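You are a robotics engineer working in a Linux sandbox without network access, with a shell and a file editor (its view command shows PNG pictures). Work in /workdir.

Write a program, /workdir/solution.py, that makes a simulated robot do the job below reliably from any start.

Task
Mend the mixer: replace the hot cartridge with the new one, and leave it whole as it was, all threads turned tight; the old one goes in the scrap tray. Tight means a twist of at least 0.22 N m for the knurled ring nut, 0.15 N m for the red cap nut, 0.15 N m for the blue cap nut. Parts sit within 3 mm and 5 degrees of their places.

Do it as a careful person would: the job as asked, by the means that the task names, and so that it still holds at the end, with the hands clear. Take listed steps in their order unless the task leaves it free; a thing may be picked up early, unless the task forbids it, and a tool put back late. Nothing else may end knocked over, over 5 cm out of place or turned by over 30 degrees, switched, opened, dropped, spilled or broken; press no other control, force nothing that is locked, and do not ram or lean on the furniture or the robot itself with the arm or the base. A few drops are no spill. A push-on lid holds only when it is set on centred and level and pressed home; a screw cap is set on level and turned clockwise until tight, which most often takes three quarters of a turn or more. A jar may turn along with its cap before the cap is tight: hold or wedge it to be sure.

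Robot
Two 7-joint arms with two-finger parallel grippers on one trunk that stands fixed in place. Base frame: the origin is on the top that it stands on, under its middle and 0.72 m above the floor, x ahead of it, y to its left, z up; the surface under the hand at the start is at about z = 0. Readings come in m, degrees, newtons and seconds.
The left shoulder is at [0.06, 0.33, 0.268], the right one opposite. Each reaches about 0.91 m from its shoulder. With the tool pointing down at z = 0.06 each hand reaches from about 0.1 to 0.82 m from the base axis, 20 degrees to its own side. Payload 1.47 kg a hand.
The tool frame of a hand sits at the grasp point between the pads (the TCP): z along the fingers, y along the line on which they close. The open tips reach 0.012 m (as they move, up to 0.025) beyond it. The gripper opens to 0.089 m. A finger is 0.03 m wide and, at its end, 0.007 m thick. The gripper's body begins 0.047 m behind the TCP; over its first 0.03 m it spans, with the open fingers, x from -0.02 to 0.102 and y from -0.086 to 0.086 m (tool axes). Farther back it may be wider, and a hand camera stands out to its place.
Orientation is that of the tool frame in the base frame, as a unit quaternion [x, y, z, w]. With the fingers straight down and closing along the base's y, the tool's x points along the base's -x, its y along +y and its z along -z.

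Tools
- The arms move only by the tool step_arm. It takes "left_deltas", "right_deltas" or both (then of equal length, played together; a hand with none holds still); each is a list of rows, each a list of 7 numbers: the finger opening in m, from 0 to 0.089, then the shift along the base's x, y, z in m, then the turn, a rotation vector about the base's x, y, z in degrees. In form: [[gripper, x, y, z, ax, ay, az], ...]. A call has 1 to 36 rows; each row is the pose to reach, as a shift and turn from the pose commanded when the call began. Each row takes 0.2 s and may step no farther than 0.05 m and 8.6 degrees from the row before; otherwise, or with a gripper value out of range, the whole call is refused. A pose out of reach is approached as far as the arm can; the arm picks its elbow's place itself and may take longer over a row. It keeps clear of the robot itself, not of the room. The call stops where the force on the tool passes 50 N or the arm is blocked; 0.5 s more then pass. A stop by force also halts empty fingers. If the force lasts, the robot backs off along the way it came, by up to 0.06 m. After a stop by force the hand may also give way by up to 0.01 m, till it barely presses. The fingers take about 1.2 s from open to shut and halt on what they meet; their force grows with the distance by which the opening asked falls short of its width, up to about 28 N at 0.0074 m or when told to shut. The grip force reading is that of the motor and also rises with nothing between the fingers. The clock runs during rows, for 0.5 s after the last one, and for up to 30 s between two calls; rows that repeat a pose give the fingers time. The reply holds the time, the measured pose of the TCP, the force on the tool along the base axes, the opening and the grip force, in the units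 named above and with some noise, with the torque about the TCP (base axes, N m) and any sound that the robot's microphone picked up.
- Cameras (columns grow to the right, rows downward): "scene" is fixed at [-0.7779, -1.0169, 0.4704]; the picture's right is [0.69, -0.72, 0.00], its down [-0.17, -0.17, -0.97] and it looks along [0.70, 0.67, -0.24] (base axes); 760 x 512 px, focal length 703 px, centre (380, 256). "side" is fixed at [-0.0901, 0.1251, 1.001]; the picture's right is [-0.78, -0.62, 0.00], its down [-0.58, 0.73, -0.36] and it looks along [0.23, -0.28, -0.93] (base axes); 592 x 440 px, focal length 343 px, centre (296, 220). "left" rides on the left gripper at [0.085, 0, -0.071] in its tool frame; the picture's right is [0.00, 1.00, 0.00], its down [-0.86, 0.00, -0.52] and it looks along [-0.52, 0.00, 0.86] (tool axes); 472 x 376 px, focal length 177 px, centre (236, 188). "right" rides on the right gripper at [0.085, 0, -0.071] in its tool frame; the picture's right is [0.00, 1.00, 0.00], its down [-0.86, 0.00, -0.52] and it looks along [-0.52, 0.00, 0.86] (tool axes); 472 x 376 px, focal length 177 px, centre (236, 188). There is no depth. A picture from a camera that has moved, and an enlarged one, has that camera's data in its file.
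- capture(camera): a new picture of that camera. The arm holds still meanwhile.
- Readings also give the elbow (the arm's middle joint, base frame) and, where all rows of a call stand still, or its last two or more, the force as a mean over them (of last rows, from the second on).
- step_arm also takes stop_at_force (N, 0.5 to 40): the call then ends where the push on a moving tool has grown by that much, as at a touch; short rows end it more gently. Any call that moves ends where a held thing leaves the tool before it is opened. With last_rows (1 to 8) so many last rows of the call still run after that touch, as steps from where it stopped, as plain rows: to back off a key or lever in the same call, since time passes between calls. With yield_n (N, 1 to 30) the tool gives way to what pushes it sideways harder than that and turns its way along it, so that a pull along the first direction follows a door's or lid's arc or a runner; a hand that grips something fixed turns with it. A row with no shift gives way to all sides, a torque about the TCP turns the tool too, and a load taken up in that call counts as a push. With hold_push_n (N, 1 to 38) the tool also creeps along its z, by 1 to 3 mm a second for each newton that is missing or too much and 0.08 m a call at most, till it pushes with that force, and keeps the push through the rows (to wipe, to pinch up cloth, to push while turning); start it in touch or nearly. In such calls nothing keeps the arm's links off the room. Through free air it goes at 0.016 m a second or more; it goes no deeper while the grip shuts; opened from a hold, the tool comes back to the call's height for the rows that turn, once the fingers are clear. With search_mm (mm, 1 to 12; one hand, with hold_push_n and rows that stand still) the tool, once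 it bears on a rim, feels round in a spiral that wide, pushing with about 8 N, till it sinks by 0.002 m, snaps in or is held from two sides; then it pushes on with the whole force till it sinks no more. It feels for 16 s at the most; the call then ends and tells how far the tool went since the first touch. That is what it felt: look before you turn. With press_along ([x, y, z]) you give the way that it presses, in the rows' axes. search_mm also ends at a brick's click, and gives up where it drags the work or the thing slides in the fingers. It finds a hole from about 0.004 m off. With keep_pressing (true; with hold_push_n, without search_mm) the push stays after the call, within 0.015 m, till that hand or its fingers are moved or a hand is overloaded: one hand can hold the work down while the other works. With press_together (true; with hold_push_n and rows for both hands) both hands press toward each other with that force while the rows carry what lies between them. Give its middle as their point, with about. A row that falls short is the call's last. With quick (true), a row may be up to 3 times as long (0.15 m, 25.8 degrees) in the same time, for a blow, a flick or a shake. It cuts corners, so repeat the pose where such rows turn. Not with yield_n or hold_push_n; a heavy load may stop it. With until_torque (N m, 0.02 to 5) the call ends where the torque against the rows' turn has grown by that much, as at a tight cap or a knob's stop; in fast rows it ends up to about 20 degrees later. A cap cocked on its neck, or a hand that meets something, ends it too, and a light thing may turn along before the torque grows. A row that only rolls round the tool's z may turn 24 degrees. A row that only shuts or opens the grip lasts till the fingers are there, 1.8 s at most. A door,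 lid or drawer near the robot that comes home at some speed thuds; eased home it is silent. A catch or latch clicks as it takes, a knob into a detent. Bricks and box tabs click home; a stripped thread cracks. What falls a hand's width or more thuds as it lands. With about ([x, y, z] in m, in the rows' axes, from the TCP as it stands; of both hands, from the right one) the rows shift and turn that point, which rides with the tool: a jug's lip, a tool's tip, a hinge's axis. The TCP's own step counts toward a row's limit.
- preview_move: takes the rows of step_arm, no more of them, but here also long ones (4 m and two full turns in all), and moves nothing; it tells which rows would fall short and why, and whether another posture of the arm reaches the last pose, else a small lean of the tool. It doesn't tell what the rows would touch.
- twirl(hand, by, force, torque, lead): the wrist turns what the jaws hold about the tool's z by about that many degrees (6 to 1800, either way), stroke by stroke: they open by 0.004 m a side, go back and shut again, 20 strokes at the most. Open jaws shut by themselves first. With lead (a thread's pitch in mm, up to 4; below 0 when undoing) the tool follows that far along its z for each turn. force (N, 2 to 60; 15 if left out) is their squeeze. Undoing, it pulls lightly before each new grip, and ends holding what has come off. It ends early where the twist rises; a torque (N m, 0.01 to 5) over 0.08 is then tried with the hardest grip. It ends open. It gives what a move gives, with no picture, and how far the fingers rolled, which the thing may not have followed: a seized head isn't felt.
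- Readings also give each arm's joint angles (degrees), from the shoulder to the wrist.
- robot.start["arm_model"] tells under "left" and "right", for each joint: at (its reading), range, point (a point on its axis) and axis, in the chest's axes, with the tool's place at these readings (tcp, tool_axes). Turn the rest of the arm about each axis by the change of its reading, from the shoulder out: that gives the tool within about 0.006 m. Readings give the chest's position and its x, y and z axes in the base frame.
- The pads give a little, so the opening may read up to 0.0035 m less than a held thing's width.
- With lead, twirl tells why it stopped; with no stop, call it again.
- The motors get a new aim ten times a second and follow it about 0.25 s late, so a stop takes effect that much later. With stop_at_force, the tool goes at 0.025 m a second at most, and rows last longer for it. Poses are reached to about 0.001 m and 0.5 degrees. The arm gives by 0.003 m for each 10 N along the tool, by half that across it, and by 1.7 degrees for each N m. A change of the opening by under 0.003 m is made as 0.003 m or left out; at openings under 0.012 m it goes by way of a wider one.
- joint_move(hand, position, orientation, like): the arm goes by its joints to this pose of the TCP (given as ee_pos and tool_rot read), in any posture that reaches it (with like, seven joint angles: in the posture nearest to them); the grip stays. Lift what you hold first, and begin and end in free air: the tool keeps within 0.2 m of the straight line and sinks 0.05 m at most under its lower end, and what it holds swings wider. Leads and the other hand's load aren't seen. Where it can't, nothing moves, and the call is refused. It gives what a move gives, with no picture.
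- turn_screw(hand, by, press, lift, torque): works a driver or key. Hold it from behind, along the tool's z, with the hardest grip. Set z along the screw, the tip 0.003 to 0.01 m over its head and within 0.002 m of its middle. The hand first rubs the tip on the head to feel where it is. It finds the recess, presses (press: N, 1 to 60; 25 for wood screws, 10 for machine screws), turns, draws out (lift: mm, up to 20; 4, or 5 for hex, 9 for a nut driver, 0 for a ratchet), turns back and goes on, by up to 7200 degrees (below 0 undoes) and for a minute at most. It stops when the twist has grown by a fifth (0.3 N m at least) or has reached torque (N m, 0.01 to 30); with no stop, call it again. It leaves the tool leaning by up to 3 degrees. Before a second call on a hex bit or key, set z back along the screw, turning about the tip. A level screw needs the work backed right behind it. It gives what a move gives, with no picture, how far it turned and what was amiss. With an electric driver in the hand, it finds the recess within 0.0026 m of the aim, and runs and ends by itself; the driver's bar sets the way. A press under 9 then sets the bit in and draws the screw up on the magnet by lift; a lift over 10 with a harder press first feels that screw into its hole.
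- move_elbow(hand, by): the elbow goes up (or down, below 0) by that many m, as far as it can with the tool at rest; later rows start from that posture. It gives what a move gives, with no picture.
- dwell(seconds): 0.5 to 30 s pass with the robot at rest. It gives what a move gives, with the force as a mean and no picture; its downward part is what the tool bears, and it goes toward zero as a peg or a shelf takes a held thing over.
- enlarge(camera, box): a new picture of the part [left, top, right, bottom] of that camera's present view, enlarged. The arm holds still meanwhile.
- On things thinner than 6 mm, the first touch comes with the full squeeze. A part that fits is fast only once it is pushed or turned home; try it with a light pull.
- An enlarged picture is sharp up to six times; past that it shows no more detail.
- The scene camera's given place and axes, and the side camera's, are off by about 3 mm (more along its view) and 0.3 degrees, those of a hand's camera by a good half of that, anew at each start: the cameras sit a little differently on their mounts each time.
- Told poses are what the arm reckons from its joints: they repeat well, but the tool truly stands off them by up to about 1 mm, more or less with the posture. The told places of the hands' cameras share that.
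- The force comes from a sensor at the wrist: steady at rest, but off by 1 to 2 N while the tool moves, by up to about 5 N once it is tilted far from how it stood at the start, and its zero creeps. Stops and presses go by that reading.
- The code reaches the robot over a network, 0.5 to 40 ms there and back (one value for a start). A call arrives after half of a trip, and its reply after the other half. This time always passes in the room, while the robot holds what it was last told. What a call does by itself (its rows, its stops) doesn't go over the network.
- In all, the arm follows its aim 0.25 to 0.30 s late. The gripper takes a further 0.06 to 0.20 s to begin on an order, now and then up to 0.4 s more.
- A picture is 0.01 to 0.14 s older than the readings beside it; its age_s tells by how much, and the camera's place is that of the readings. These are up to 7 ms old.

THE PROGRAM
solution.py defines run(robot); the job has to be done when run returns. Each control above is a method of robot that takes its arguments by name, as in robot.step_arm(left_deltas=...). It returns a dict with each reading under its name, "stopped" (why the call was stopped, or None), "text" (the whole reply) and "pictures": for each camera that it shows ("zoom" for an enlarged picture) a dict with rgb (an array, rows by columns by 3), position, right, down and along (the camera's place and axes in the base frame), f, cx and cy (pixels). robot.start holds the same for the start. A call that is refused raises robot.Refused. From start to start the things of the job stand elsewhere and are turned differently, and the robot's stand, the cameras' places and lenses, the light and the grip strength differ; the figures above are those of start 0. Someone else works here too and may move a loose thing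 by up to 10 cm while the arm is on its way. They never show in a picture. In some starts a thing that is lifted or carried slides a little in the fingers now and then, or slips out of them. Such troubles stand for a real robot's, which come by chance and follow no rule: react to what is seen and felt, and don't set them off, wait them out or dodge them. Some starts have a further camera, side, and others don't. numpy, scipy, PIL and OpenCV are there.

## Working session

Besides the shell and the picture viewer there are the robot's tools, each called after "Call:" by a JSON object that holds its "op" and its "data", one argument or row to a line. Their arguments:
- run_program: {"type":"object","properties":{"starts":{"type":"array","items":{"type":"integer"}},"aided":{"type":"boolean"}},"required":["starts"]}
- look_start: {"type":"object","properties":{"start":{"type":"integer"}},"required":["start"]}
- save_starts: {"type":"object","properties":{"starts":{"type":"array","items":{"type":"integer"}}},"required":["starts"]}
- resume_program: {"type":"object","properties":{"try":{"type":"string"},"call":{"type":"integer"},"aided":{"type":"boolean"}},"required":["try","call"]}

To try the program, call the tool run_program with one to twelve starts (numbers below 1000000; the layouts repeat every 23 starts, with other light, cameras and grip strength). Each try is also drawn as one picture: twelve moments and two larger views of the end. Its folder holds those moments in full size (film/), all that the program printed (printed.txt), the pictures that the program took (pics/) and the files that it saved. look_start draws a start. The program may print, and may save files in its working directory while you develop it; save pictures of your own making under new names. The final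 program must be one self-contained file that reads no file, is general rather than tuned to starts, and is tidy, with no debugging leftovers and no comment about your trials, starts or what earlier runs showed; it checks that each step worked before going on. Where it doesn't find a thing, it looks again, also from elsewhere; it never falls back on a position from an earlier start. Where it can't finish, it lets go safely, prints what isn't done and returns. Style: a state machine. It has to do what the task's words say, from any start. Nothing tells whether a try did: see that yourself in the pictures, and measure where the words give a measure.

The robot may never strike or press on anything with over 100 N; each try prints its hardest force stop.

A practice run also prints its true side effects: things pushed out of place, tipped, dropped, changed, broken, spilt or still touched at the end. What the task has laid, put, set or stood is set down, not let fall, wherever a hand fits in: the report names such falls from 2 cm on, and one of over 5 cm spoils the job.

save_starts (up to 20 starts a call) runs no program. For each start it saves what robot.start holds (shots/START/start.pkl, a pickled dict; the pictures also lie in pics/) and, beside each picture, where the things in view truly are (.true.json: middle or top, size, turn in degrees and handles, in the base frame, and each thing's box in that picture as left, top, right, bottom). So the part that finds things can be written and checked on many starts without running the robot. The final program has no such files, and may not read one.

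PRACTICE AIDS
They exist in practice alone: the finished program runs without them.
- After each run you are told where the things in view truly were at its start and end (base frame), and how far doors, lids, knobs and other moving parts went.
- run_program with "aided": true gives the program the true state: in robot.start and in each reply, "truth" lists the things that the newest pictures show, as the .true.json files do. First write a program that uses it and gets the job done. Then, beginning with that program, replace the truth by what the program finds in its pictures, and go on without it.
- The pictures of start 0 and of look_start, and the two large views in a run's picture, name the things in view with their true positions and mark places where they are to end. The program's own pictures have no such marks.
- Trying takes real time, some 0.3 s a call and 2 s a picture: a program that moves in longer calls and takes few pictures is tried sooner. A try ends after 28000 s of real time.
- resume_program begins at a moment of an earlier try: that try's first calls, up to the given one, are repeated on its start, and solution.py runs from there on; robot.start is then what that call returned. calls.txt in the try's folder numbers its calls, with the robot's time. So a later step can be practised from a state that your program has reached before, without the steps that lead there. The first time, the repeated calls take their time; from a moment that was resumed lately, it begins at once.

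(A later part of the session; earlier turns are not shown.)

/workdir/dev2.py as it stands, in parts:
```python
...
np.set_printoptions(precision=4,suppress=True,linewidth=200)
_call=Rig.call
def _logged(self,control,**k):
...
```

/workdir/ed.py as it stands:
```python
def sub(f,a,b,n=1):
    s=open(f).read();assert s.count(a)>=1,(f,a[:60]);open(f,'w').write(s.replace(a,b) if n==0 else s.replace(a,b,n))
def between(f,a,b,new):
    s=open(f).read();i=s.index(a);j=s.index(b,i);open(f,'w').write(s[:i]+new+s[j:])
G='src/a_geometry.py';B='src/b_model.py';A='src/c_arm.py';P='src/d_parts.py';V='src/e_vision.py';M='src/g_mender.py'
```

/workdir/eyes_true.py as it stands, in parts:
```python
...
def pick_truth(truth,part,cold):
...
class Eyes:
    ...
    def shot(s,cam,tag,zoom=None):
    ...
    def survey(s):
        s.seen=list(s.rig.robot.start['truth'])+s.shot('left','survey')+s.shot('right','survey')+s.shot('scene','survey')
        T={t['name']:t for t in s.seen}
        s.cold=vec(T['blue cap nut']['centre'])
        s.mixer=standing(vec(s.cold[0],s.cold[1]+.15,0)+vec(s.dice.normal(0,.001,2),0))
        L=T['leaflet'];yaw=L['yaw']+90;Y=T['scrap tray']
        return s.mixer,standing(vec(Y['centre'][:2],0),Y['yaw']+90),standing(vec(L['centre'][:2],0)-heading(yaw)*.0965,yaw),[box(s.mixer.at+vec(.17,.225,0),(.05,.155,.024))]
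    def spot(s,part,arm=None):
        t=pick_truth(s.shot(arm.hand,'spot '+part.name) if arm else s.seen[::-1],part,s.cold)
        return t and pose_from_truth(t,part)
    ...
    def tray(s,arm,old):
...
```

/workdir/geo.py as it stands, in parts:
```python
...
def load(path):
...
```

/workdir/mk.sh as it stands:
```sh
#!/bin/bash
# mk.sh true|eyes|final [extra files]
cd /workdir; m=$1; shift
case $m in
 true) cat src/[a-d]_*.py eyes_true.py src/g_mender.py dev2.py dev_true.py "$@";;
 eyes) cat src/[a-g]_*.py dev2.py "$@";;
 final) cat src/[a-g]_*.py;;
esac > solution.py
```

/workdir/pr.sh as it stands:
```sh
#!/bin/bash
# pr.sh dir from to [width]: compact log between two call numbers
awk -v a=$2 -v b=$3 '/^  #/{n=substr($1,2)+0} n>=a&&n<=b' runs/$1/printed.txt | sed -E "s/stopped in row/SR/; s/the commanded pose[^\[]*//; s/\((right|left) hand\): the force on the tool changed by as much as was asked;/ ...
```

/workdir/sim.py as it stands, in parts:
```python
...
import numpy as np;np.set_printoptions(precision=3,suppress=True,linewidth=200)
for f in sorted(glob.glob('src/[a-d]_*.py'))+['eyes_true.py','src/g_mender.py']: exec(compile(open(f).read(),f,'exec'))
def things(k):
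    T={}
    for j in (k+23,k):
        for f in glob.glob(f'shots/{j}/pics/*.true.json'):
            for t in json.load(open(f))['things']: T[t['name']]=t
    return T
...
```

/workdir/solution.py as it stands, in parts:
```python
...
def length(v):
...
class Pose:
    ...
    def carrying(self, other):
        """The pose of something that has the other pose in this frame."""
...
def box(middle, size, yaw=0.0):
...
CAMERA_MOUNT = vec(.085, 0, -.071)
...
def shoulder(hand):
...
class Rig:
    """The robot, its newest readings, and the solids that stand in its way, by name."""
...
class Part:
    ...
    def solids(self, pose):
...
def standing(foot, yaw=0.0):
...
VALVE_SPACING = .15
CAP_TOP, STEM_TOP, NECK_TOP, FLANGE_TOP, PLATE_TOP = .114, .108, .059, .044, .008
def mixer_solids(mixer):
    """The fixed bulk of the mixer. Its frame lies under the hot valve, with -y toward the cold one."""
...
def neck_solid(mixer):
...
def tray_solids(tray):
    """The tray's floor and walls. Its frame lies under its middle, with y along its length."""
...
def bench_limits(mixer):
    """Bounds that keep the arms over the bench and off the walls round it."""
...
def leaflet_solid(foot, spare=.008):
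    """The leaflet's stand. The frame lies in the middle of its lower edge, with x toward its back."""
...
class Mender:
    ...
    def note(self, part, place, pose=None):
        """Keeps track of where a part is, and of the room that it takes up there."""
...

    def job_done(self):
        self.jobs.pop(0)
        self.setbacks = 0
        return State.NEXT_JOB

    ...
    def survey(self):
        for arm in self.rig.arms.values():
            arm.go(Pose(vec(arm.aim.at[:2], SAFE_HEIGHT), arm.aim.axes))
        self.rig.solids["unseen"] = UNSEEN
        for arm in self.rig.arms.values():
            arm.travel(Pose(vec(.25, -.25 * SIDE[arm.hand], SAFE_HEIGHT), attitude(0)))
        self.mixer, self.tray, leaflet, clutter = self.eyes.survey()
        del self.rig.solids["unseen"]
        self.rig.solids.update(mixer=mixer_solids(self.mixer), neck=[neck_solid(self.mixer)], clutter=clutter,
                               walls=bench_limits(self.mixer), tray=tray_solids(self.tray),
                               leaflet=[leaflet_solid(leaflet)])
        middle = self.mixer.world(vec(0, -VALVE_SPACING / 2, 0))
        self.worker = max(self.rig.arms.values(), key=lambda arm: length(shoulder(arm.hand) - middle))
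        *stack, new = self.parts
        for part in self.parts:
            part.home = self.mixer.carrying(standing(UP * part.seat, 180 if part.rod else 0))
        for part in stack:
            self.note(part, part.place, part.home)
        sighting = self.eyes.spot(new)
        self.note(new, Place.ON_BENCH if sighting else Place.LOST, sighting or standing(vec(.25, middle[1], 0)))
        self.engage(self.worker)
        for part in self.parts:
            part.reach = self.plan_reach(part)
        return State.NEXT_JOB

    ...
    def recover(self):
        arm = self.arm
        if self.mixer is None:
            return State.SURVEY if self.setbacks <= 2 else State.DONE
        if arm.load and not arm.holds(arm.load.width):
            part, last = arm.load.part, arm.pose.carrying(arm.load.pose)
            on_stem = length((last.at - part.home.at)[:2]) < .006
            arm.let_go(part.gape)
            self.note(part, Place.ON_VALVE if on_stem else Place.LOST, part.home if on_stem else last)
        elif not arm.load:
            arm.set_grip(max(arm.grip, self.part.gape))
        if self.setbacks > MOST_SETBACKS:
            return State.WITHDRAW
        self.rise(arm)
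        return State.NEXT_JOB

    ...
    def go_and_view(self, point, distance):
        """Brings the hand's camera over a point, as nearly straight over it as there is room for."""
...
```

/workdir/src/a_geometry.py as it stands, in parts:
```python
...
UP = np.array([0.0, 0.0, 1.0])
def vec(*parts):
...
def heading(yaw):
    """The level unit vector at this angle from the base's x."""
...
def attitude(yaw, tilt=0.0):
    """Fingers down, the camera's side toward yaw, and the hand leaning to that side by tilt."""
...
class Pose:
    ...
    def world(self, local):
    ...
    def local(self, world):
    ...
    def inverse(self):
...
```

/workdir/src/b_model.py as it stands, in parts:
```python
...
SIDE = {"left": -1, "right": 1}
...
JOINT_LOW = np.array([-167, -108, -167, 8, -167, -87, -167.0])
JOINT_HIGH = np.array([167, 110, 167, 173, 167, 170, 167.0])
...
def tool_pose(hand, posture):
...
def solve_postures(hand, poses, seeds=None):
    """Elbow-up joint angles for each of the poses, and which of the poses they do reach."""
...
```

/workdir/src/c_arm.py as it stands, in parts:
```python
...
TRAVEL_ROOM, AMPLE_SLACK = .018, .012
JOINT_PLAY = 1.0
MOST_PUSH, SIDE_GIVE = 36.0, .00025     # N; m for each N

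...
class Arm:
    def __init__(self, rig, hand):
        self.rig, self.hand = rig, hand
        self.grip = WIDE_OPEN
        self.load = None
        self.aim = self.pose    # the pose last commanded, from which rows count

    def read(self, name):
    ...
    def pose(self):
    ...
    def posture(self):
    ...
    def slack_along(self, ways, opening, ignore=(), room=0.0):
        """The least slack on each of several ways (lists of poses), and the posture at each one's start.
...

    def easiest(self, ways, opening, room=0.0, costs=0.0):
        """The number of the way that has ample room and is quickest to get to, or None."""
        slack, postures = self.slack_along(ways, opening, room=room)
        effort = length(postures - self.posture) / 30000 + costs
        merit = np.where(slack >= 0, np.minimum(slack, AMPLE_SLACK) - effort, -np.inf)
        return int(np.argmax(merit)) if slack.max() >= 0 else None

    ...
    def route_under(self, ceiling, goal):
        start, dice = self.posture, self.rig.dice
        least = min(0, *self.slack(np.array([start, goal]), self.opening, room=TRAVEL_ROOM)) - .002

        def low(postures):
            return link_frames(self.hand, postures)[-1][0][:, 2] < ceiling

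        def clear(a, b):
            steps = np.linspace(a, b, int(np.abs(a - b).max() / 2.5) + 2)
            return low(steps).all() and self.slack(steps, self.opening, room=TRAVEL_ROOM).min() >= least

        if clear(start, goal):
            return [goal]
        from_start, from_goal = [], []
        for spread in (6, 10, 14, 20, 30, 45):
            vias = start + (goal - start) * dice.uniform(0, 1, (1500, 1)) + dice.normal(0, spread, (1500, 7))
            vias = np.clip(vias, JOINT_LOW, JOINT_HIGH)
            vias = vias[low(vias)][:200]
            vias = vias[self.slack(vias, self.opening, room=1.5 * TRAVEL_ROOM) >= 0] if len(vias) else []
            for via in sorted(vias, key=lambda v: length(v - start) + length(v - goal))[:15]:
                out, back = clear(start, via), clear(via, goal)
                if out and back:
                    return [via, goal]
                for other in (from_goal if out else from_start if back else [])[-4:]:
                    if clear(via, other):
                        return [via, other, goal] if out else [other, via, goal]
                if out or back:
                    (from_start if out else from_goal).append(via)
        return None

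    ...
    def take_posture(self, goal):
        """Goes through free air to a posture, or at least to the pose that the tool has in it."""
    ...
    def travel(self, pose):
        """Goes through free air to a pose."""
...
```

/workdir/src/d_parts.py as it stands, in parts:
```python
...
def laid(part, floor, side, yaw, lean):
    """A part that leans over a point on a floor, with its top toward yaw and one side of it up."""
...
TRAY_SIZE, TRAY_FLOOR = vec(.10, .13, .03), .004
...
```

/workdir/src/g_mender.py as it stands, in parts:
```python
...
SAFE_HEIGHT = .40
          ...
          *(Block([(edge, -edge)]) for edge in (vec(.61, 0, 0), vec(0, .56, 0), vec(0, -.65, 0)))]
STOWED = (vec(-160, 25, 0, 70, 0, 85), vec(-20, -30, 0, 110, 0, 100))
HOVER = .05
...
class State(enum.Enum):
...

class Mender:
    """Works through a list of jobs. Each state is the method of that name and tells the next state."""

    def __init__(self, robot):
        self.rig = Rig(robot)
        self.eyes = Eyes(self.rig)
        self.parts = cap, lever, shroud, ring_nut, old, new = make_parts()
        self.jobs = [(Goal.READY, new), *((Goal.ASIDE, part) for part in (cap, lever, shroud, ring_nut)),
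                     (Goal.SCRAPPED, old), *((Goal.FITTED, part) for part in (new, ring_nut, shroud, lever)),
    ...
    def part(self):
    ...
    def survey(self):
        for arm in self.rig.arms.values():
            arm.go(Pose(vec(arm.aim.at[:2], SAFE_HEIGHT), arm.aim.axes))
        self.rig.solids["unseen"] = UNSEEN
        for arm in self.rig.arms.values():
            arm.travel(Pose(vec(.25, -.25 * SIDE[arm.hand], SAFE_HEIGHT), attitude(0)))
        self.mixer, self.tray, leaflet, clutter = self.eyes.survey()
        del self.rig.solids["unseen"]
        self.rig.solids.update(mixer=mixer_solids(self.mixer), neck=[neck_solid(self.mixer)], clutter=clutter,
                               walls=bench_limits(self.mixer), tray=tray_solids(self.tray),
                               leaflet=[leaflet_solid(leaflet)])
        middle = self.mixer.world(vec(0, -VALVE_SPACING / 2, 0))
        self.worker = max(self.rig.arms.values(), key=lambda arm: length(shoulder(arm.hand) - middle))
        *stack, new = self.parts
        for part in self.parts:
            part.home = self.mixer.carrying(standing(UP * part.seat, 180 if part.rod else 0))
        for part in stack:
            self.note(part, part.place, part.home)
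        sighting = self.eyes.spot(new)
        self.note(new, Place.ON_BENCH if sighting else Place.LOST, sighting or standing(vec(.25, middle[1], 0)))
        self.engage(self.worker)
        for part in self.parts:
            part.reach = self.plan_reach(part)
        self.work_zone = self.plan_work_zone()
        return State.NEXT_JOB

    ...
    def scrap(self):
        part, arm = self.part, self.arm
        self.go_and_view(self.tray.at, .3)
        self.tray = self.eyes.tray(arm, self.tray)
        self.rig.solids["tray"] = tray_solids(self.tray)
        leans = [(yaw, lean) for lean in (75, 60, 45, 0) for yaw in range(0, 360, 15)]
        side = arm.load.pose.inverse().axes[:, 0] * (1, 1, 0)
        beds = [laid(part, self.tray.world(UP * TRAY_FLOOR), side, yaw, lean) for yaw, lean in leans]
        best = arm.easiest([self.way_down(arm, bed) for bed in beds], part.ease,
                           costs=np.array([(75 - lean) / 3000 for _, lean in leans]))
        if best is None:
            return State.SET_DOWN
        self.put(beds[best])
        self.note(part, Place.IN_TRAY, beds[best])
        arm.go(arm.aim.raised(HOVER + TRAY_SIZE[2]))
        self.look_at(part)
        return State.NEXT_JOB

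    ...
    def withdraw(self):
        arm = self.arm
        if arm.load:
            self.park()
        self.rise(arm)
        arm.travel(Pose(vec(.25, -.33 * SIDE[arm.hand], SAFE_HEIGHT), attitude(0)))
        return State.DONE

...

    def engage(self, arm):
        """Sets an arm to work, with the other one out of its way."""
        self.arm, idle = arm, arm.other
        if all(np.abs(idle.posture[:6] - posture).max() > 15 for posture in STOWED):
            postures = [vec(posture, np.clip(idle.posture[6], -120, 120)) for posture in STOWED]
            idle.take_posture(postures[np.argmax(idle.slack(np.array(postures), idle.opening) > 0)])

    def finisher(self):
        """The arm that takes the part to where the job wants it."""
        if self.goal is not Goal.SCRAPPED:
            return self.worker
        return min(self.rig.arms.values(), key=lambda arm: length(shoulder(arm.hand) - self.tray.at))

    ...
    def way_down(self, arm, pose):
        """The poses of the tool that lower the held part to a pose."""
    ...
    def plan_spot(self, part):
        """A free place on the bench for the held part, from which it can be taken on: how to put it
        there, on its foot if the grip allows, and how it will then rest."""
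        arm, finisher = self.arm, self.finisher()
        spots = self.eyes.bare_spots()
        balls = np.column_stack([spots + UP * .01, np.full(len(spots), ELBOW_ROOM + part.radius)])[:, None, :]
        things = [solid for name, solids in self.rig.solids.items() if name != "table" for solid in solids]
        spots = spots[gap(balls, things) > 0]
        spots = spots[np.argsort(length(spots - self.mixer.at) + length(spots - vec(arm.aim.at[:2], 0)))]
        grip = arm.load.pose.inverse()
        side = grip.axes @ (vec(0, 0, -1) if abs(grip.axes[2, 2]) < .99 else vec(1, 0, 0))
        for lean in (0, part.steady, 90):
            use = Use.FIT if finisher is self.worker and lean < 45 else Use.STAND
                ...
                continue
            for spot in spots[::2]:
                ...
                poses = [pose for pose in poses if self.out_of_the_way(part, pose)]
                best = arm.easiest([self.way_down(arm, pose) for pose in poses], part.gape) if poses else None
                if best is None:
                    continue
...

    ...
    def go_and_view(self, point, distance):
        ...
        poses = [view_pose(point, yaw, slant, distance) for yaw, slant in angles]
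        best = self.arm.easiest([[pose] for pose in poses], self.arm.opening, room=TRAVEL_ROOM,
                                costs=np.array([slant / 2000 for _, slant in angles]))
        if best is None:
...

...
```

```bash
cd /workdir && python3 - <<'E'
from ed import *
sub(A,'''        for spread in (6, 10, 14, 20, 30, 45):
            vias = start + (goal - start) * dice.uniform(0, 1, (1500, 1)) + dice.normal(0, spread, (1500, 7))
            vias = np.clip(vias, JOINT_LOW, JOINT_HIGH)
''','''        for spread, tuck in ((6, 0), (10, 0), (14, 0), (6, .5), (3, 1), (20, 0), (30, .3), (45, 0)):
            vias = start + (goal - start) * dice.uniform(0, 1, (1500, 1))
            vias[:, 1:6] += (TUCKED - vias[:, 1:6]) * tuck
            vias = np.clip(vias + dice.normal(0, spread, vias.shape), JOINT_LOW, JOINT_HIGH)
''')
sub(A,'JOINT_PLAY = 1.0','JOINT_PLAY = 1.0\nTUCKED = vec(-20, 0, 105, 0, 95)        # joints 2 to 6, with the hand drawn in and up')
sub(A,'''    def easiest(self, ways, opening, room=0.0, costs=0.0):
        """The number of the way that has ample room and is quickest to get to, or None."""
        slack, postures = self.slack_along(ways, opening, room=room)
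''','''    def easiest(self, ways, opening, costs=0.0, roomy=False):
        """The number of the way that has ample room and is quickest to get to, or None.

        With roomy, a way has to start where there is room to travel.
        """
        slack, postures = self.slack_along(ways, opening)
        if roomy and slack.max() >= 0:
            slack[slack >= 0] = np.minimum(slack[slack >= 0], self.slack(postures[slack >= 0], opening, TRAVEL_ROOM))
''')
sub(M,'''self.arm.opening, room=TRAVEL_ROOM,
                                costs=''','''self.arm.opening, roomy=True,
                                costs=''')
sub(M,'''                best = arm.easiest([self.way_down(arm, pose) for pose in poses], part.gape) if poses else None
''','''                ways = [self.way_down(arm, pose) for pose in poses]
                best = arm.easiest(ways, part.gape, roomy=True) if ways else None
''')
E
python3 - <<'E'
import sys;sys.argv=['x']
exec(open('/workdir/sim.py').read())
print(solve_postures('right',[Pose(vec(.25,-.25,.4),attitude(0))]))
for q in([0,-20,0,105,0,95,0],[0,-20,0,100,0,100,0],[0,-30,0,110,0,100,0]): p=tool_pose('right',vec(q));print(p.at,p.axes[:,2])
E
(V=w python3 sim.py 9 19 > v/simA.log 2>&1 &  V=w python3 sim.py 18 > v/simB.log 2>&1; wait); cut -c1-230 v/simA.log v/simB.log | grep -v "^     free [lr].*\]$" | sed -E 's/ dq \[[^]]*\]//'
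```

```text
(array([[ 22.834, -49.36 ,  -0.   , 127.124,  -0.   , 102.236,  22.834]]), array([ True]))
[ 0.42  -0.33   0.421] [-0.  0. -1.]
[ 0.409 -0.33   0.45 ] [ 0.  0. -1.]
[ 0.359 -0.33   0.437] [ 0.  0. -1.]
== 9
     free r vias 1 from [0.135 0.143 0.139] to [0.184 0.251 0.081] maxz 0.14 x 0.14 0.23 len 0.20 new cartridge>r(0.20,0.25)
     LOAD new cartridge r vias 2 from [0.184 0.251 0.081] to [0.211 0.231 0.123] maxz 0.14 x 0.15 0.21 len 0.16
     free r vias 1 from [0.285 0.25  0.168] to [0.072 0.218 0.157] maxz 0.18 x 0.07 0.28 len 0.22 red cap nut>r(0.22,0.31)
     LOAD red cap nut r vias 1 from [0.072 0.218 0.157] to [0.23  0.31  0.081] maxz 0.16 x 0.07 0.23 len 0.22
     free r vias 1 from [0.205 0.226 0.137] to [0.074 0.22  0.158] maxz 0.16 x 0.07 0.21 len 0.18 lever>r(0.32,0.33)
     LOAD lever r vias 2 from [0.074 0.22  0.158] to [0.31  0.333 0.082] maxz 0.16 x 0.07 0.31 len 0.35
     free r vias 1 from [0.305 0.246 0.138] to [0.069 0.219 0.164] maxz 0.16 x 0.07 0.31 len 0.25 shroud>r(0.34,0.41)
     LOAD shroud r vias 1 from [0.069 0.219 0.164] to [0.335 0.405 0.088] maxz 0.16 x 0.07 0.33 len 0.45
     free r vias 1 from [0.325 0.326 0.147] to [0.07  0.22  0.158] maxz 0.16 x 0.07 0.33 len 0.31 ring nut>r(0.24,-0.29)
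     LOAD ring nut r vias 1 from [0.07  0.22  0.158] to [ 0.247 -0.288  0.082] maxz 0.16 x 0.07 0.28 len 0.60
     LOAD old cartridge r vias 0 from [0.07  0.22  0.154] to [ 0.22  -0.066  0.229] maxz 0.23 x 0.07 0.22 len 0.34 old cartridge>r(0.24,-0.18)lean45
     LOAD old cartridge r vias 0 from [ 0.22  -0.066  0.229] to [ 0.23  -0.129  0.121] maxz 0.23 x 0.22 0.23 len 0.13
     LOAD new cartridge r vias 1 from [0.208 0.25  0.127] to [0.07  0.22  0.154] maxz 0.16 x 0.07 0.21 len 0.17
     LOAD ring nut r vias 1 from [ 0.247 -0.289  0.082] to [0.07  0.22  0.158] maxz 0.16 x 0.07 0.28 len 0.59
     LOAD shroud r vias 1 from [0.322 0.396 0.085] to [0.069 0.219 0.164] maxz 0.17 x 0.07 0.32 len 0.39
     LOAD lever r vias 2 from [0.291 0.338 0.077] to [0.074 0.22  0.158] maxz 0.16 x 0.07 0.29 len 0.42
     LOAD red cap nut r vias 1 from [0.23  0.31  0.081] to [0.072 0.218 0.157] maxz 0.16 x 0.07 0.23 len 0.22The mixer is mended.
   time 18 moves 71
== 19
     free l vias 1 from [-0.499  0.534  0.312] to [0.259 0.416 0.139] maxz 0.31 x -0.50 0.26 len 1.05 new cartridge>l(0.23,0.25)lean90
     LOAD new cartridge l vias 0 from [0.156 0.416 0.081] to [0.185 0.221 0.081] maxz 0.08 x 0.16 0.19 len 0.20
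     free l vias 1 from [0.215 0.146 0.139] to [-0.499  0.534  0.312] maxz 0.31 x -0.50 0.36 len 1.42PICK_UP: the right arm finds no clear way
PICK_UP: the right arm finds no clear way
PICK_UP: the right arm finds no clear way
PICK_UP: the right arm finds no clear way

     free r vias 2 from [-0.499 -0.534  0.312] to [0.185 0.146 0.139] maxz 0.93 x -0.50 0.51 len 2.59 new cartridge>r(0.24,0.23)
     LOAD new cartridge r vias 0 from [0.17  0.213 0.081] to [0.229 0.211 0.123] maxz 0.12 x 0.17 0.23 len 0.08 red cap nut>r(0.20,0.29)
     LOAD red cap nut r vias 1 from [0.072 0.218 0.157] to [0.205 0.281 0.081] maxz 0.16 x 0.07 0.21 len 0.18
     free r vias 1 from [0.185 0.206 0.137] to [0.074 0.22  0.158] maxz 0.18 x 0.07 0.19 len 0.14 lever>r(0.30,0.01)
     LOAD lever r vias 1 from [0.074 0.22  0.158] to [0.305 0.001 0.082] maxz 0.16 x 0.07 0.31 len 0.34
     free r vias 1 from [0.305 0.001 0.074] to [0.215 0.01  0.138] maxz 0.14 x 0.21 0.31 len 0.13 shroud>r(0.38,-0.03)
     LOAD shroud r vias 1 from [0.069 0.219 0.164] to [ 0.376 -0.036  0.088] maxz 0.16 x 0.07 0.38 len 0.43
     free r vias 1 from [ 0.376 -0.036  0.08 ] to [ 0.295 -0.03   0.147] maxz 0.15 x 0.29 0.38 len 0.15 ring nut>r(0.36,-0.13)
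     LOAD ring nut r vias 1 from [0.07  0.22  0.158] to [ 0.356 -0.136  0.082] maxz 0.16 x 0.07 0.36 len 0.49
     LOAD old cartridge r vias 0 from [0.07  0.22  0.154] to [ 0.22  -0.066  0.229] maxz 0.23 x 0.07 0.22 len 0.34 old cartridge>r(0.24,-0.18)lean45
     LOAD old cartridge r vias 0 from [ 0.22  -0.066  0.229] to [ 0.23  -0.129  0.121] maxz 0.23 x 0.22 0.23 len 0.13
     LOAD new cartridge r vias 1 from [0.247 0.233 0.127] to [0.07  0.22  0.154] maxz 0.15 x 0.07 0.25 len 0.23
     LOAD ring nut r vias 1 from [ 0.356 -0.136  0.082] to [0.07  0.22  0.158] maxz 0.16 x 0.07 0.36 len 0.48
     LOAD shroud r vias 1 from [ 0.384 -0.036  0.088] to [0.069 0.219 0.164] maxz 0.16 x 0.07 0.38 len 0.45
     LOAD lever r vias 1 from [0.305 0.001 0.082] to [0.074 0.22  0.158] maxz 0.16 x 0.07 0.31 len 0.34
     LOAD red cap nut r vias 1 from [0.21  0.29  0.081] to [0.072 0.218 0.157] maxz 0.17 x 0.07 0.21 len 0.21The mixer is mended.
   time 72 moves 80
== 18
     free l vias 2 from [-0.499  0.534  0.312] to [0.218 0.395 0.101] maxz 0.31 x -0.50 0.23 len 1.02 new cartridge>l(0.23,0.28)lean90
     LOAD new cartridge l vias 0 from [0.154 0.377 0.081] to [0.187 0.237 0.081] maxz 0.08 x 0.15 0.19 len 0.14
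     free l vias 2 from [0.242 0.176 0.139] to [-0.499  0.534  0.312] maxz 0.34 x -0.50 0.36 len 1.45PICK_UP: the right arm finds no clear way
PICK_UP: the right arm finds no clear way
PICK_UP: the right arm finds no clear way
PICK_UP: the right arm finds no clear way

     free r vias 2 from [-0.499 -0.534  0.312] to [0.185 0.166 0.139] maxz 0.76 x -0.50 0.39 len 2.43 new cartridge>r(0.20,0.23)
     LOAD new cartridge r vias 1 from [0.174 0.224 0.081] to [0.189 0.212 0.125] maxz 0.13 x 0.17 0.23 len 0.10 red cap nut>r(0.20,0.31)
     LOAD red cap nut r vias 1 from [0.072 0.218 0.157] to [0.205 0.301 0.081] maxz 0.16 x 0.07 0.21 len 0.19
     free r vias 1 from [0.185 0.226 0.137] to [0.074 0.22  0.158] maxz 0.16 x 0.07 0.19 len 0.12 lever>r(0.28,-0.01)
     LOAD lever r vias 1 from [0.074 0.22  0.158] to [ 0.285 -0.019  0.082] maxz 0.18 x 0.07 0.29 len 0.35 shroud>r(0.36,-0.03)
     LOAD shroud r vias 1 from [0.069 0.219 0.164] to [ 0.356 -0.036  0.088] maxz 0.16 x 0.07 0.36 len 0.41
     free r vias 1 from [ 0.356 -0.036  0.08 ] to [ 0.275 -0.03   0.147] maxz 0.15 x 0.27 0.36 len 0.15 ring nut>r(0.38,-0.11)
     LOAD ring nut r vias 1 from [0.07  0.22  0.158] to [ 0.376 -0.116  0.082] maxz 0.16 x 0.07 0.38 len 0.48
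     LOAD old cartridge r vias 0 from [0.07  0.22  0.154] to [ 0.22  -0.066  0.229] maxz 0.23 x 0.07 0.22 len 0.34 old cartridge>r(0.24,-0.18)lean45
     LOAD old cartridge r vias 0 from [ 0.22  -0.066  0.229] to [ 0.23  -0.129  0.121] maxz 0.23 x 0.22 0.23 len 0.13
     LOAD new cartridge r vias 1 from [0.208 0.231 0.127] to [0.07  0.22  0.154] maxz 0.16 x 0.07 0.21 len 0.16
     LOAD ring nut r vias 1 from [ 0.379 -0.117  0.082] to [0.07  0.22  0.158] maxz 0.16 x 0.07 0.38 len 0.48
     LOAD shroud r vias 1 from [ 0.366 -0.034  0.088] to [0.069 0.219 0.164] maxz 0.16 x 0.07 0.37 len 0.44
     LOAD lever r vias 1 from [ 0.285 -0.019  0.082] to [0.074 0.22  0.158] maxz 0.16 x 0.07 0.29 len 0.33
     LOAD red cap nut r vias 1 from [0.22  0.287 0.077] to [0.072 0.218 0.157] maxz 0.16 x 0.07 0.22 len 0.20The mixer is mended.
   time 74 moves 81
```

```bash
cd /workdir && python3 - <<'E'
from ed import *
sub(A,'TUCKED = vec(-20, 0, 105, 0, 95) ','TUCKED = vec(-45, 0, 125, 0, 100)')
between(M,'    def engage(self, arm):','    def finisher(','''    def engage(self, arm):
        """Sets an arm to work, with the other one out of its way."""
        self.arm, idle = arm, arm.other
        if not stowed(idle):
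            idle.travel(ready_pose(idle))
            postures = [vec(posture, np.clip(idle.posture[6], -120, 120)) for posture in STOWED]
            idle.take_posture(postures[np.argmax(idle.slack(np.array(postures), idle.opening) > 0)])
        if stowed(arm):
            arm.travel(ready_pose(arm))

''')
sub(M,'''class Mender:''','''def ready_pose(arm):
    """High over the bench, with a view of the half on the arm's side."""
    return Pose(vec(.25, -.25 * SIDE[arm.hand], SAFE_HEIGHT), attitude(0))


def stowed(arm):
    return any(np.abs(arm.posture[:6] - posture).max() < 15 for posture in STOWED)


class Mender:''')
sub(M,'arm.travel(Pose(vec(.25, -.25 * SIDE[arm.hand], SAFE_HEIGHT), attitude(0)))','arm.travel(ready_pose(arm))')
sub(M,'arm.travel(Pose(vec(.25, -.33 * SIDE[arm.hand], SAFE_HEIGHT), attitude(0)))','arm.travel(ready_pose(arm))')
between(M,'        leans = [(yaw, lean)','        if best is None:\n            return State.SET_DOWN','''        side = arm.load.pose.inverse().axes[:, 0] * (1, 1, 0)
        beds = [laid(part, self.tray.world(UP * TRAY_FLOOR) - heading(yaw) * shift, side, yaw, lean)
                for lean in (75, 68, 60, 52, 45, 0) for yaw in range(0, 360, 15) for shift in (0, .007, .014)]
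        beds = [bed for bed in beds if np.all(np.abs(self.tray.local(bed.at))[:2] < TRAY_SIZE[:2] / 2 - .016)]
        best = arm.easiest([self.way_down(arm, bed) for bed in beds], part.ease,
                           costs=np.array([bed.axes[2, 2] / 40 for bed in beds]))
''')
E
(V=w python3 sim.py 19 0 1 3 4 5 6 7 8 10 11 > v/simA.log 2>&1 &  V=w python3 sim.py 18 12 13 14 15 16 17 20 21 22 > v/simB.log 2>&1; wait); cat v/simA.log v/simB.log | python3 -c "
import sys,re
t=sys.stdin.read()
for b in t.split('== ')[1:]:
    print(b.split()[0],' '.join(x.replace(' cartridge','').replace('red ','').replace(' nut','') for x in re.findall(r'(?:new cartridge|red cap nut|lever|shroud|ring nut|old cartridge)>\S+?\)(?:lean\d+)?',b)),'| maxz',max(re.findall(r'LOAD.*?maxz (\S+)',b)),max(re.findall(r'free.*?maxz (\S+)',b)),re.findall(r'[A-Z_]{4,}: .*',b)[:2],'mended' in b,re.findall(r'time \d+',b))
"
```

```text
19 new>l(0.23,0.25)lean90 new>r(0.24,0.23) cap>r(0.20,0.29) lever>r(0.30,0.01) shroud>r(0.38,-0.03) ring>r(0.36,-0.13) old>r(0.27,-0.18)lean60 | maxz 0.23 0.86 ['PICK_UP: the right arm finds no clear way'] True ['time 33']
0 new>l(0.16,0.05) cap>l(0.20,-0.07) lever>l(0.22,0.01) shroud>l(0.34,0.21) ring>l(0.28,0.31) old>l(0.25,-0.50)lean60 | maxz 0.17 0.40 [] True ['time 11']
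1 new>l(0.20,-0.05) cap>l(0.28,-0.29) lever>l(0.32,0.19) shroud>l(0.32,0.31) ring>l(0.40,0.23) old>l(0.25,-0.50)lean60 | maxz 0.18 0.39 [] True ['time 33']
3 cap>r(0.20,0.23) lever>r(0.34,-0.03) shroud>r(0.36,-0.11) ring>r(0.42,-0.05) old>r(0.27,-0.18)lean60 | maxz 0.23 0.52 [] True ['time 15']
4 new>r(0.22,0.31) cap>r(0.20,0.23) lever>r(0.26,0.19) shroud>r(0.34,0.39) ring>r(0.36,-0.19) old>r(0.27,-0.18)lean60 | maxz 0.23 0.52 [] True ['time 17']
5 cap>l(0.20,-0.07) lever>l(0.20,0.01) shroud>l(0.34,0.15) ring>l(0.32,0.25) old>l(0.25,-0.50)lean60 | maxz 0.18 0.22 [] True ['time 13']
6 new>r(0.20,0.21) cap>r(0.20,0.29) lever>r(0.28,-0.01) shroud>r(0.36,-0.03) ring>r(0.36,-0.13) old>r(0.27,-0.18)lean60 | maxz 0.23 0.52 [] True ['time 15']
7 new>r(0.20,0.31) cap>r(0.20,0.23) lever>r(0.36,-0.11) shroud>r(0.44,-0.11) ring>r(0.36,-0.19) old>r(0.27,-0.18)lean60 | maxz 0.23 0.52 [] True ['time 24']
8 cap>r(0.20,0.23) lever>r(0.20,0.31) shroud>r(0.28,-0.01) ring>r(0.36,-0.03) old>r(0.27,-0.18)lean60 | maxz 0.23 0.52 [] True ['time 10']
10 cap>r(0.38,-0.09) lever>r(0.36,-0.17) shroud>r(0.36,-0.25) ring>r(0.44,-0.13) old>r(0.27,-0.18)lean60 | maxz 0.23 0.52 [] True ['time 40']
11 cap>r(0.20,0.23) lever>r(0.36,-0.17) shroud>r(0.36,-0.25) ring>r(0.24,-0.29) old>r(0.27,-0.18)lean60 | maxz 0.23 0.52 [] True ['time 22']
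18 new>l(0.23,0.28)lean90 new>r(0.20,0.23) cap>r(0.20,0.31) lever>r(0.28,-0.01) shroud>r(0.36,-0.03) ring>r(0.38,-0.11) old>r(0.27,-0.18)lean60 | maxz 0.23 0.86 ['PICK_UP: the right arm finds no clear way'] True ['time 35']
12 cap>r(0.26,-0.01) lever>r(0.34,-0.03) shroud>r(0.40,-0.09) ring>r(0.36,-0.17) old>r(0.27,-0.18)lean60 | maxz 0.23 0.52 [] True ['time 22']
13 cap>r(0.20,0.23) lever>r(0.36,-0.07) shroud>r(0.36,-0.15) ring>r(0.44,-0.09) old>r(0.27,-0.18)lean60 | maxz 0.23 0.52 [] True ['time 19']
14 new>r(0.20,0.21) cap>r(0.20,0.29) lever>r(0.32,0.39) shroud>r(0.36,-0.17) ring>r(0.24,-0.29) old>r(0.27,-0.18)lean60 | maxz 0.23 0.52 [] True ['time 20']Traceback (most recent call last):
  File "<string>", line 5, in <module>
    print(b.split()[0],' '.join(x.replace(' cartridge','').replace('red ','').replace(' nut','') for x in re.findall(r'(?:new cartridge|red cap nut|lever|shroud|ring nut|old cartridge)>\S+?\)(?:lean\d+)?',b)),'| maxz',max(re.findall(r'LOAD.*?maxz (\S+)',b)),max(re.findall(r'free.*?maxz (\S+)',b)),re.findall(r'[A-Z_]{4,}: .*',b)[:2],'mended' in b,re.findall(r'time \d+',b))
                                                                                                                                                                                                                                                                  ~~~^^^^^^^^^^^^^^^^^^^^^^^^^^^^^^^^^^^^
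ValueError: max() iterable argument is empty
```

```bash
cd /workdir && sed -n '/== 15/,$p' v/simB.log | cut -c1-200 | grep -v "^Not" | head -30; grep -B1 -A2 "no clear way" v/simA.log | cut -c1-220; grep -m3 "maxz 0.52" v/simA.log | cut -c1-200
```

```text
== 15 red cap nut>l(0.20,-0.07)
     LOAD red cap nut l vias 1 from [ 0.065 -0.074  0.153] to [ 0.2   -0.07   0.077] maxz 0.15 x 0.07 0.20 len 0.17 dq [-19.  13.   0.   0.   0. -13.   6.] lever>l(0.20,0.01)
     LOAD lever l vias 1 from [ 0.065 -0.074  0.154] to [0.2   0.01  0.078] maxz 0.15 x 0.07 0.20 len 0.19 dq [-23.  -0.   0.  15.  -0. -15.   7.] shroud>l(0.30,-0.29)
     LOAD shroud l vias 0 from [ 0.065 -0.074  0.16 ] to [ 0.3   -0.29   0.084] maxz 0.16 x 0.07 0.30 len 0.34 dq [-20.  55.   0. -66.   0.  11.   7.] ring nut>l(0.26,-0.11)
     LOAD ring nut l vias 0 from [ 0.067 -0.079  0.157] to [ 0.263 -0.114  0.081] maxz 0.16 x 0.07 0.26 len 0.22 dq [-23.  21.   0. -14.  -2.  -6.  -7.]
     LOAD old cartridge l vias 0 from [ 0.065 -0.074  0.15 ] to [ 0.298 -0.341  0.155] maxz 0.17 x 0.07 0.30 len 0.37 dq [-23.  50.   0. -68.  19.   7.  80.] old cartridge>l(0.25,-0.50)lean60
     LOAD old cartridge l vias 1 from [ 0.298 -0.341  0.155] to [ 0.231 -0.435  0.099] maxz 0.16 x 0.23 0.30 len 0.15 dq [  16.   11.   -5.   20.  -16.  -80. -114.]
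     LOAD new cartridge l vias 1 from [0.168 0.09  0.123] to [ 0.065 -0.074  0.15 ] maxz 0.17 x 0.07 0.17 len 0.21 dq [  23.   28.    0.  -28.    0.    0. -115.]
     LOAD ring nut l vias 1 from [ 0.265 -0.111  0.081] to [ 0.067 -0.079  0.157] maxz 0.16 x 0.07 0.26 len 0.23 dq [ 26. -18.  -0.  10.  -8.  11. -28.]
     LOAD shroud l vias 0 from [ 0.3   -0.29   0.084] to [ 0.065 -0.074  0.16 ] maxz 0.16 x 0.07 0.30 len 0.34 dq [ 20. -55.  -0.  66.  -0. -11.  10.]
     LOAD lever l vias 1 from [0.2   0.01  0.078] to [ 0.065 -0.074  0.154] maxz 0.15 x 0.07 0.20 len 0.21 dq [ 23.   0.  -0. -15.   0.  15.  -7.]
     LOAD red cap nut l vias 1 from [ 0.2   -0.07   0.077] to [ 0.065 -0.074  0.153] maxz 0.15 x 0.07 0.20 len 0.19 dq [ 19. -13.  -0.  -0.   0.  13. -81.]The mixer is mended.
   time 8 moves 47
== 16
     free l vias 1 from [0.25 0.25 0.4 ] to [-0.499  0.534  0.312] maxz 0.52 x -0.50 0.32 len 1.34 dq [-183.   74.    0.  -57.    0.  -17.    0.] red cap nut>r(0.20,0.23)
     LOAD red cap nut r vias 1 from [0.072 0.218 0.157] to [0.203 0.22  0.081] maxz 0.16 x 0.07 0.20 len 0.16 dq [ -9.  11.  -0.  -0.   7. -15.   5.] lever>r(0.20,0.31)
     LOAD lever r vias 1 from [0.074 0.22  0.158] to [0.205 0.301 0.082] maxz 0.16 x 0.07 0.21 len 0.20 dq [ -9.  21.   0. -17.   0. -10.  13.]
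     free r vias 1 from [0.185 0.226 0.138] to [0.069 0.219 0.164] maxz 0.18 x 0.07 0.19 len 0.14 dq [  9. -14.   0.  21.  16. -21. 140.] shroud>r(0.28,-0.01)
     LOAD shroud r vias 0 from [0.069 0.219 0.164] to [ 0.278 -0.017  0.088] maxz 0.16 x 0.07 0.28 len 0.33 dq [-30. -19.  -0.  38.   9. -21.   0.] ring nut>r(0.38,-0.15)
     LOAD ring nut r vias 0 from [0.07  0.22  0.158] to [ 0.376 -0.156  0.082] maxz 0.16 x 0.07 0.38 len 0.52 dq [-55. -22.  -2.  42.  15. -20. -10.]
     LOAD old cartridge r vias 0 from [0.07  0.22  0.154] to [ 0.22  -0.066  0.229] maxz 0.23 x 0.07 0.22 len 0.34 dq [-27. -44.  -0.  26. -19.  30.  12.] old cartridge>r(0.27,-0.18)lean60
     LOAD old cartridge r vias 0 from [ 0.22  -0.066  0.229] to [ 0.225 -0.14   0.108] maxz 0.23 x 0.22 0.22 len 0.14 dq [ 19.  19.   0.  11. -38.   1.   9.]
     LOAD new cartridge r vias 1 from [0.266 0.405 0.13 ] to [0.07  0.22  0.154] maxz 0.15 x 0.07 0.27 len 0.31 dq [ 15. -50.  -0.  77.   6. -27.  -4.]
     LOAD ring nut r vias 0 from [ 0.376 -0.156  0.082] to [0.07  0.22  0.158] maxz 0.16 x 0.07 0.38 len 0.52 dq [ 56.  23.   1. -43. -12.  22.   2.]
     LOAD shroud r vias 0 from [ 0.28  -0.017  0.088] to [0.069 0.219 0.164] maxz 0.16 x 0.07 0.28 len 0.33 dq [ 32.  18.   0. -36. -16.  16.  20.]
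     free r vias 1 from [0.069 0.219 0.164] to [0.185 0.226 0.138] maxz 0.19 x 0.07 0.19 len 0.15 dq [ -10.   14.    0.  -21.  -16.   21. -140.]
     LOAD lever r vias 1 from [0.215 0.284 0.077] to [0.074 0.22  0.158] maxz 0.16 x 0.07 0.22 len 0.21 dq [ 10. -20.  -0.  14.  -2.  11. -10.]
     LOAD red cap nut r vias 1 from [0.21  0.227 0.081] to [0.072 0.218 0.157] maxz 0.16 x 0.07 0.21 len 0.17 dq [ 18. -23.  -0.  25.   2. -22.  46.]The mixer is mended.
   time 11 moves 46
== 17
     LOAD new cartridge l vias 0 from [0.156 0.416 0.081] to [0.185 0.221 0.081] maxz 0.08 x 0.16 0.19 len 0.20 dq [29. -1. -0.  1. 39. -4. 32.]
     free l vias 2 from [0.25 0.25 0.4 ] to [-0.499  0.534  0.312] maxz 0.45 x -0.50 0.31 len 1.25 dq [-183.   74.    0.  -57.    0.  -17.    0.]PICK_UP: the right arm finds no clear way

     free r vias 2 from [-0.499 -0.534  0.312] to [ 0.25 -0.25  0.4 ] maxz 0.56 x -0.50 0.25 len 1.16 dq [183. -74.  -0.  57.  -0.  17.   0.] new cartridge>r(0.24,0.23)
     free l vias 1 from [0.25 0.25 0.4 ] to [-0.499  0.534  0.312] maxz 0.52 x -0.50 0.32 len 1.34 dq [-183.   74.    0.  -57.    0.  -17.    0.]
     free l vias 1 from [0.25 0.25 0.4 ] to [-0.499  0.534  0.312] maxz 0.52 x -0.50 0.32 len 1.34 dq [-183.   74.    0.  -57.    0.  -17.    0.] red cap nut>r(0.20,0.23)
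     free l vias 1 from [0.25 0.25 0.4 ] to [-0.499  0.534  0.312] maxz 0.52 x -0.50 0.32 len 1.34 dq [-183.   74.    0.  -57.    0.  -17.    0.] new cartridge>r(0.22,0.31)
```

```bash
cd /workdir && python3 - <<'E'
from ed import *
between(M,'    def engage(self, arm):','    def finisher(','''    def engage(self, arm):
        """Sets an arm to work, with the other one out of its way."""
        self.arm, idle = arm, arm.other
        if not idle.stowed:
            idle.travel(ready_pose(idle))
            idle.take_posture(vec(ASIDE if idle is self.worker else BEHIND, np.clip(idle.posture[6], -120, 120)))
            idle.stowed = True
        if arm.stowed:
            arm.stowed = False
            arm.travel(ready_pose(arm))

''')
between(M,'def stowed(arm):','class Mender','')
sub(M,'STOWED = (vec(-160, 25, 0, 70, 0, 85), vec(-20, -30, 0, 110, 0, 100))','BEHIND, ASIDE = vec(-160, 25, 0, 70, 0, 85), vec(-20, -30, 0, 110, 0, 100)     # joints 1 to 6 of an idle arm')
sub(A,'''        self.load = None
        self.aim''','''        self.load = None
        self.stowed = False
        self.aim''')
E
cat > simall.sh <<'E'
#!/bin/bash
cd /workdir
(V=w python3 sim.py $1 > v/simA.log 2>&1 &  V=w python3 sim.py $2 > v/simB.log 2>&1; wait); cat v/simA.log v/simB.log | python3 -c "
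import sys,re
t=sys.stdin.read()
for b in t.split('== ')[1:]:
    print(b.split()[0],' '.join(x.replace(' cartridge','').replace('red ','').replace(' nut','') for x in re.findall(r'(?:new cartridge|red cap nut|lever|shroud|ring nut|old cartridge)>\S+?\)(?:lean\d+)?',b)),'| maxz',max(re.findall(r'LOAD.*?maxz (\S+)',b)+['']),max(re.findall(r'free.*?maxz (\S+)',b)+['']),re.findall(r'[A-Z_]{4,}: .*|.*Error.*',b)[:2],'mended' in b,re.findall(r'time \d+',b))
"
E
chmod +x simall.sh; ./simall.sh "19 17 20" "18 21 22"; ./mk.sh true; cat >> dev_true.py <<'E'
E
```

```text
19 new>l(0.23,0.25)lean90 new>r(0.24,0.23) cap>r(0.20,0.29) lever>r(0.30,0.01) shroud>r(0.38,-0.03) ring>r(0.36,-0.13) old>r(0.27,-0.18)lean60 | maxz 0.23 0.52 [] True ['time 17']
17 cap>r(0.20,0.23) lever>r(0.28,-0.01) shroud>r(0.36,-0.15) ring>r(0.44,-0.17) old>r(0.27,-0.18)lean60 | maxz 0.23 0.52 [] True ['time 16']
20 cap>r(0.20,0.29) lever>r(0.26,0.23) shroud>r(0.34,0.39) ring>r(0.36,-0.19) old>r(0.27,-0.18)lean60 | maxz 0.23 0.52 [] True ['time 17']
18 new>l(0.23,0.28)lean90 new>r(0.20,0.23) cap>r(0.20,0.31) lever>r(0.28,-0.01) shroud>r(0.36,-0.03) ring>r(0.38,-0.11) old>r(0.27,-0.18)lean60 | maxz 0.23 0.52 [] True ['time 18']
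21 cap>r(0.20,0.29) lever>r(0.26,0.23) shroud>r(0.28,-0.01) ring>r(0.36,-0.09) old>r(0.27,-0.18)lean60 | maxz 0.23 0.52 [] True ['time 11']
22 cap>r(0.20,0.27) lever>r(0.38,-0.11) shroud>r(0.36,-0.19) ring>r(0.44,-0.17) old>r(0.27,-0.18)lean60 | maxz 0.23 0.52 [] True ['time 27']
```

```bash
cd /workdir && python3 - <<'E'
from ed import *
sub('dev2.py','_call=Rig.call','''_say=print
def _log(*a): open('log.txt','a').write(' '.join(map(str,a))+'\\n')
def print(*a):
    _log('!!',*a);_say(*a)
_call=Rig.call''')
s=open('dev2.py').read();h,t=s.split('_call=Rig.call');open('dev2.py','w').write(h+'_call=Rig.call'+t.replace('print(','_log('))
for f in('dev_true.py','eyes_true.py'):
    s=open(f).read();open(f,'w').write(s.replace('print(','_log('))
sub('sim.py','def things(k):','def _log(*a): pass\ndef things(k):')
sub('pr.sh','printed.txt','log.txt')
sub('eyes_true.py',"    def spot(s,part,arm=None):\n        t=pick_truth(s.shot(arm.hand,'spot '+part.name) if","    def mixer(s,arm,rough):\n        s.seen+=s.shot(arm.hand,'mixer',(rough.world(vec(0,-.075,.11)),.13));return rough\n    def spot(s,part,arm=None):\n        t=pick_truth(s.shot(arm.hand,'spot '+part.name,(vec(arm.pose.world(CAMERA_MOUNT)[:2],0),.17)) if")
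sub('eyes_true.py',"s.mixer=standing(","m=standing(")
sub('eyes_true.py',"return s.mixer,","return m,")
sub('eyes_true.py',"box(s.mixer.at+","box(m.at+")
between(M,'        self.mixer, self.tray, leaflet, clutter','        sighting = self.eyes.spot(new)','''        mixer, self.tray, leaflet, clutter = self.eyes.survey()
        del self.rig.solids["unseen"]
        self.rig.solids.update(tray=tray_solids(self.tray), leaflet=[leaflet_solid(leaflet)], clutter=clutter)
        self.place_mixer(mixer)
        middle = mixer.world(vec(0, -VALVE_SPACING / 2, 0))
        self.worker = max(self.rig.arms.values(), key=lambda arm: length(shoulder(arm.hand) - middle))
        self.engage(self.worker)
        self.go_and_view(middle + UP * CAP_TOP, .25)
        self.place_mixer(self.eyes.mixer(self.worker, mixer))
        new = self.parts[-1]
''')
sub(M,'''        self.engage(self.worker)
        for part in self.parts:
            part.reach''','''        for part in self.parts:
            part.reach''')
sub(M,'''    def job_done(self):''','''    def place_mixer(self, mixer):
        self.mixer = mixer
        self.rig.solids.update(mixer=mixer_solids(mixer), neck=[neck_solid(mixer)], walls=bench_limits(mixer))
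        for part in self.parts:
            part.home = mixer.carrying(standing(UP * part.seat, 180 if part.rod else 0))
        for part in self.parts[:-1]:
            self.note(part, part.place, part.home)

    def job_done(self):''')
sub(M,'''        if self.mixer is None:
            return State.SURVEY''','''        if self.work_zone is None:
            return State.SURVEY''')
E
./simall.sh "0" "2"; ./mk.sh true; python3 -c "import ast;ast.parse(open('solution.py').read())"
```

```text
0 new>l(0.16,0.05) cap>l(0.20,-0.07) lever>l(0.22,0.01) shroud>l(0.34,0.21) ring>l(0.28,0.31) old>l(0.25,-0.50)lean60 | maxz 0.17 0.29 [] True ['time 12']
2 cap>r(0.38,-0.11) lever>r(0.36,-0.19) shroud>r(0.44,-0.19) ring>r(0.24,-0.29) old>r(0.27,-0.18)lean60 | maxz 0.23 0.52 [] True ['time 33']
```

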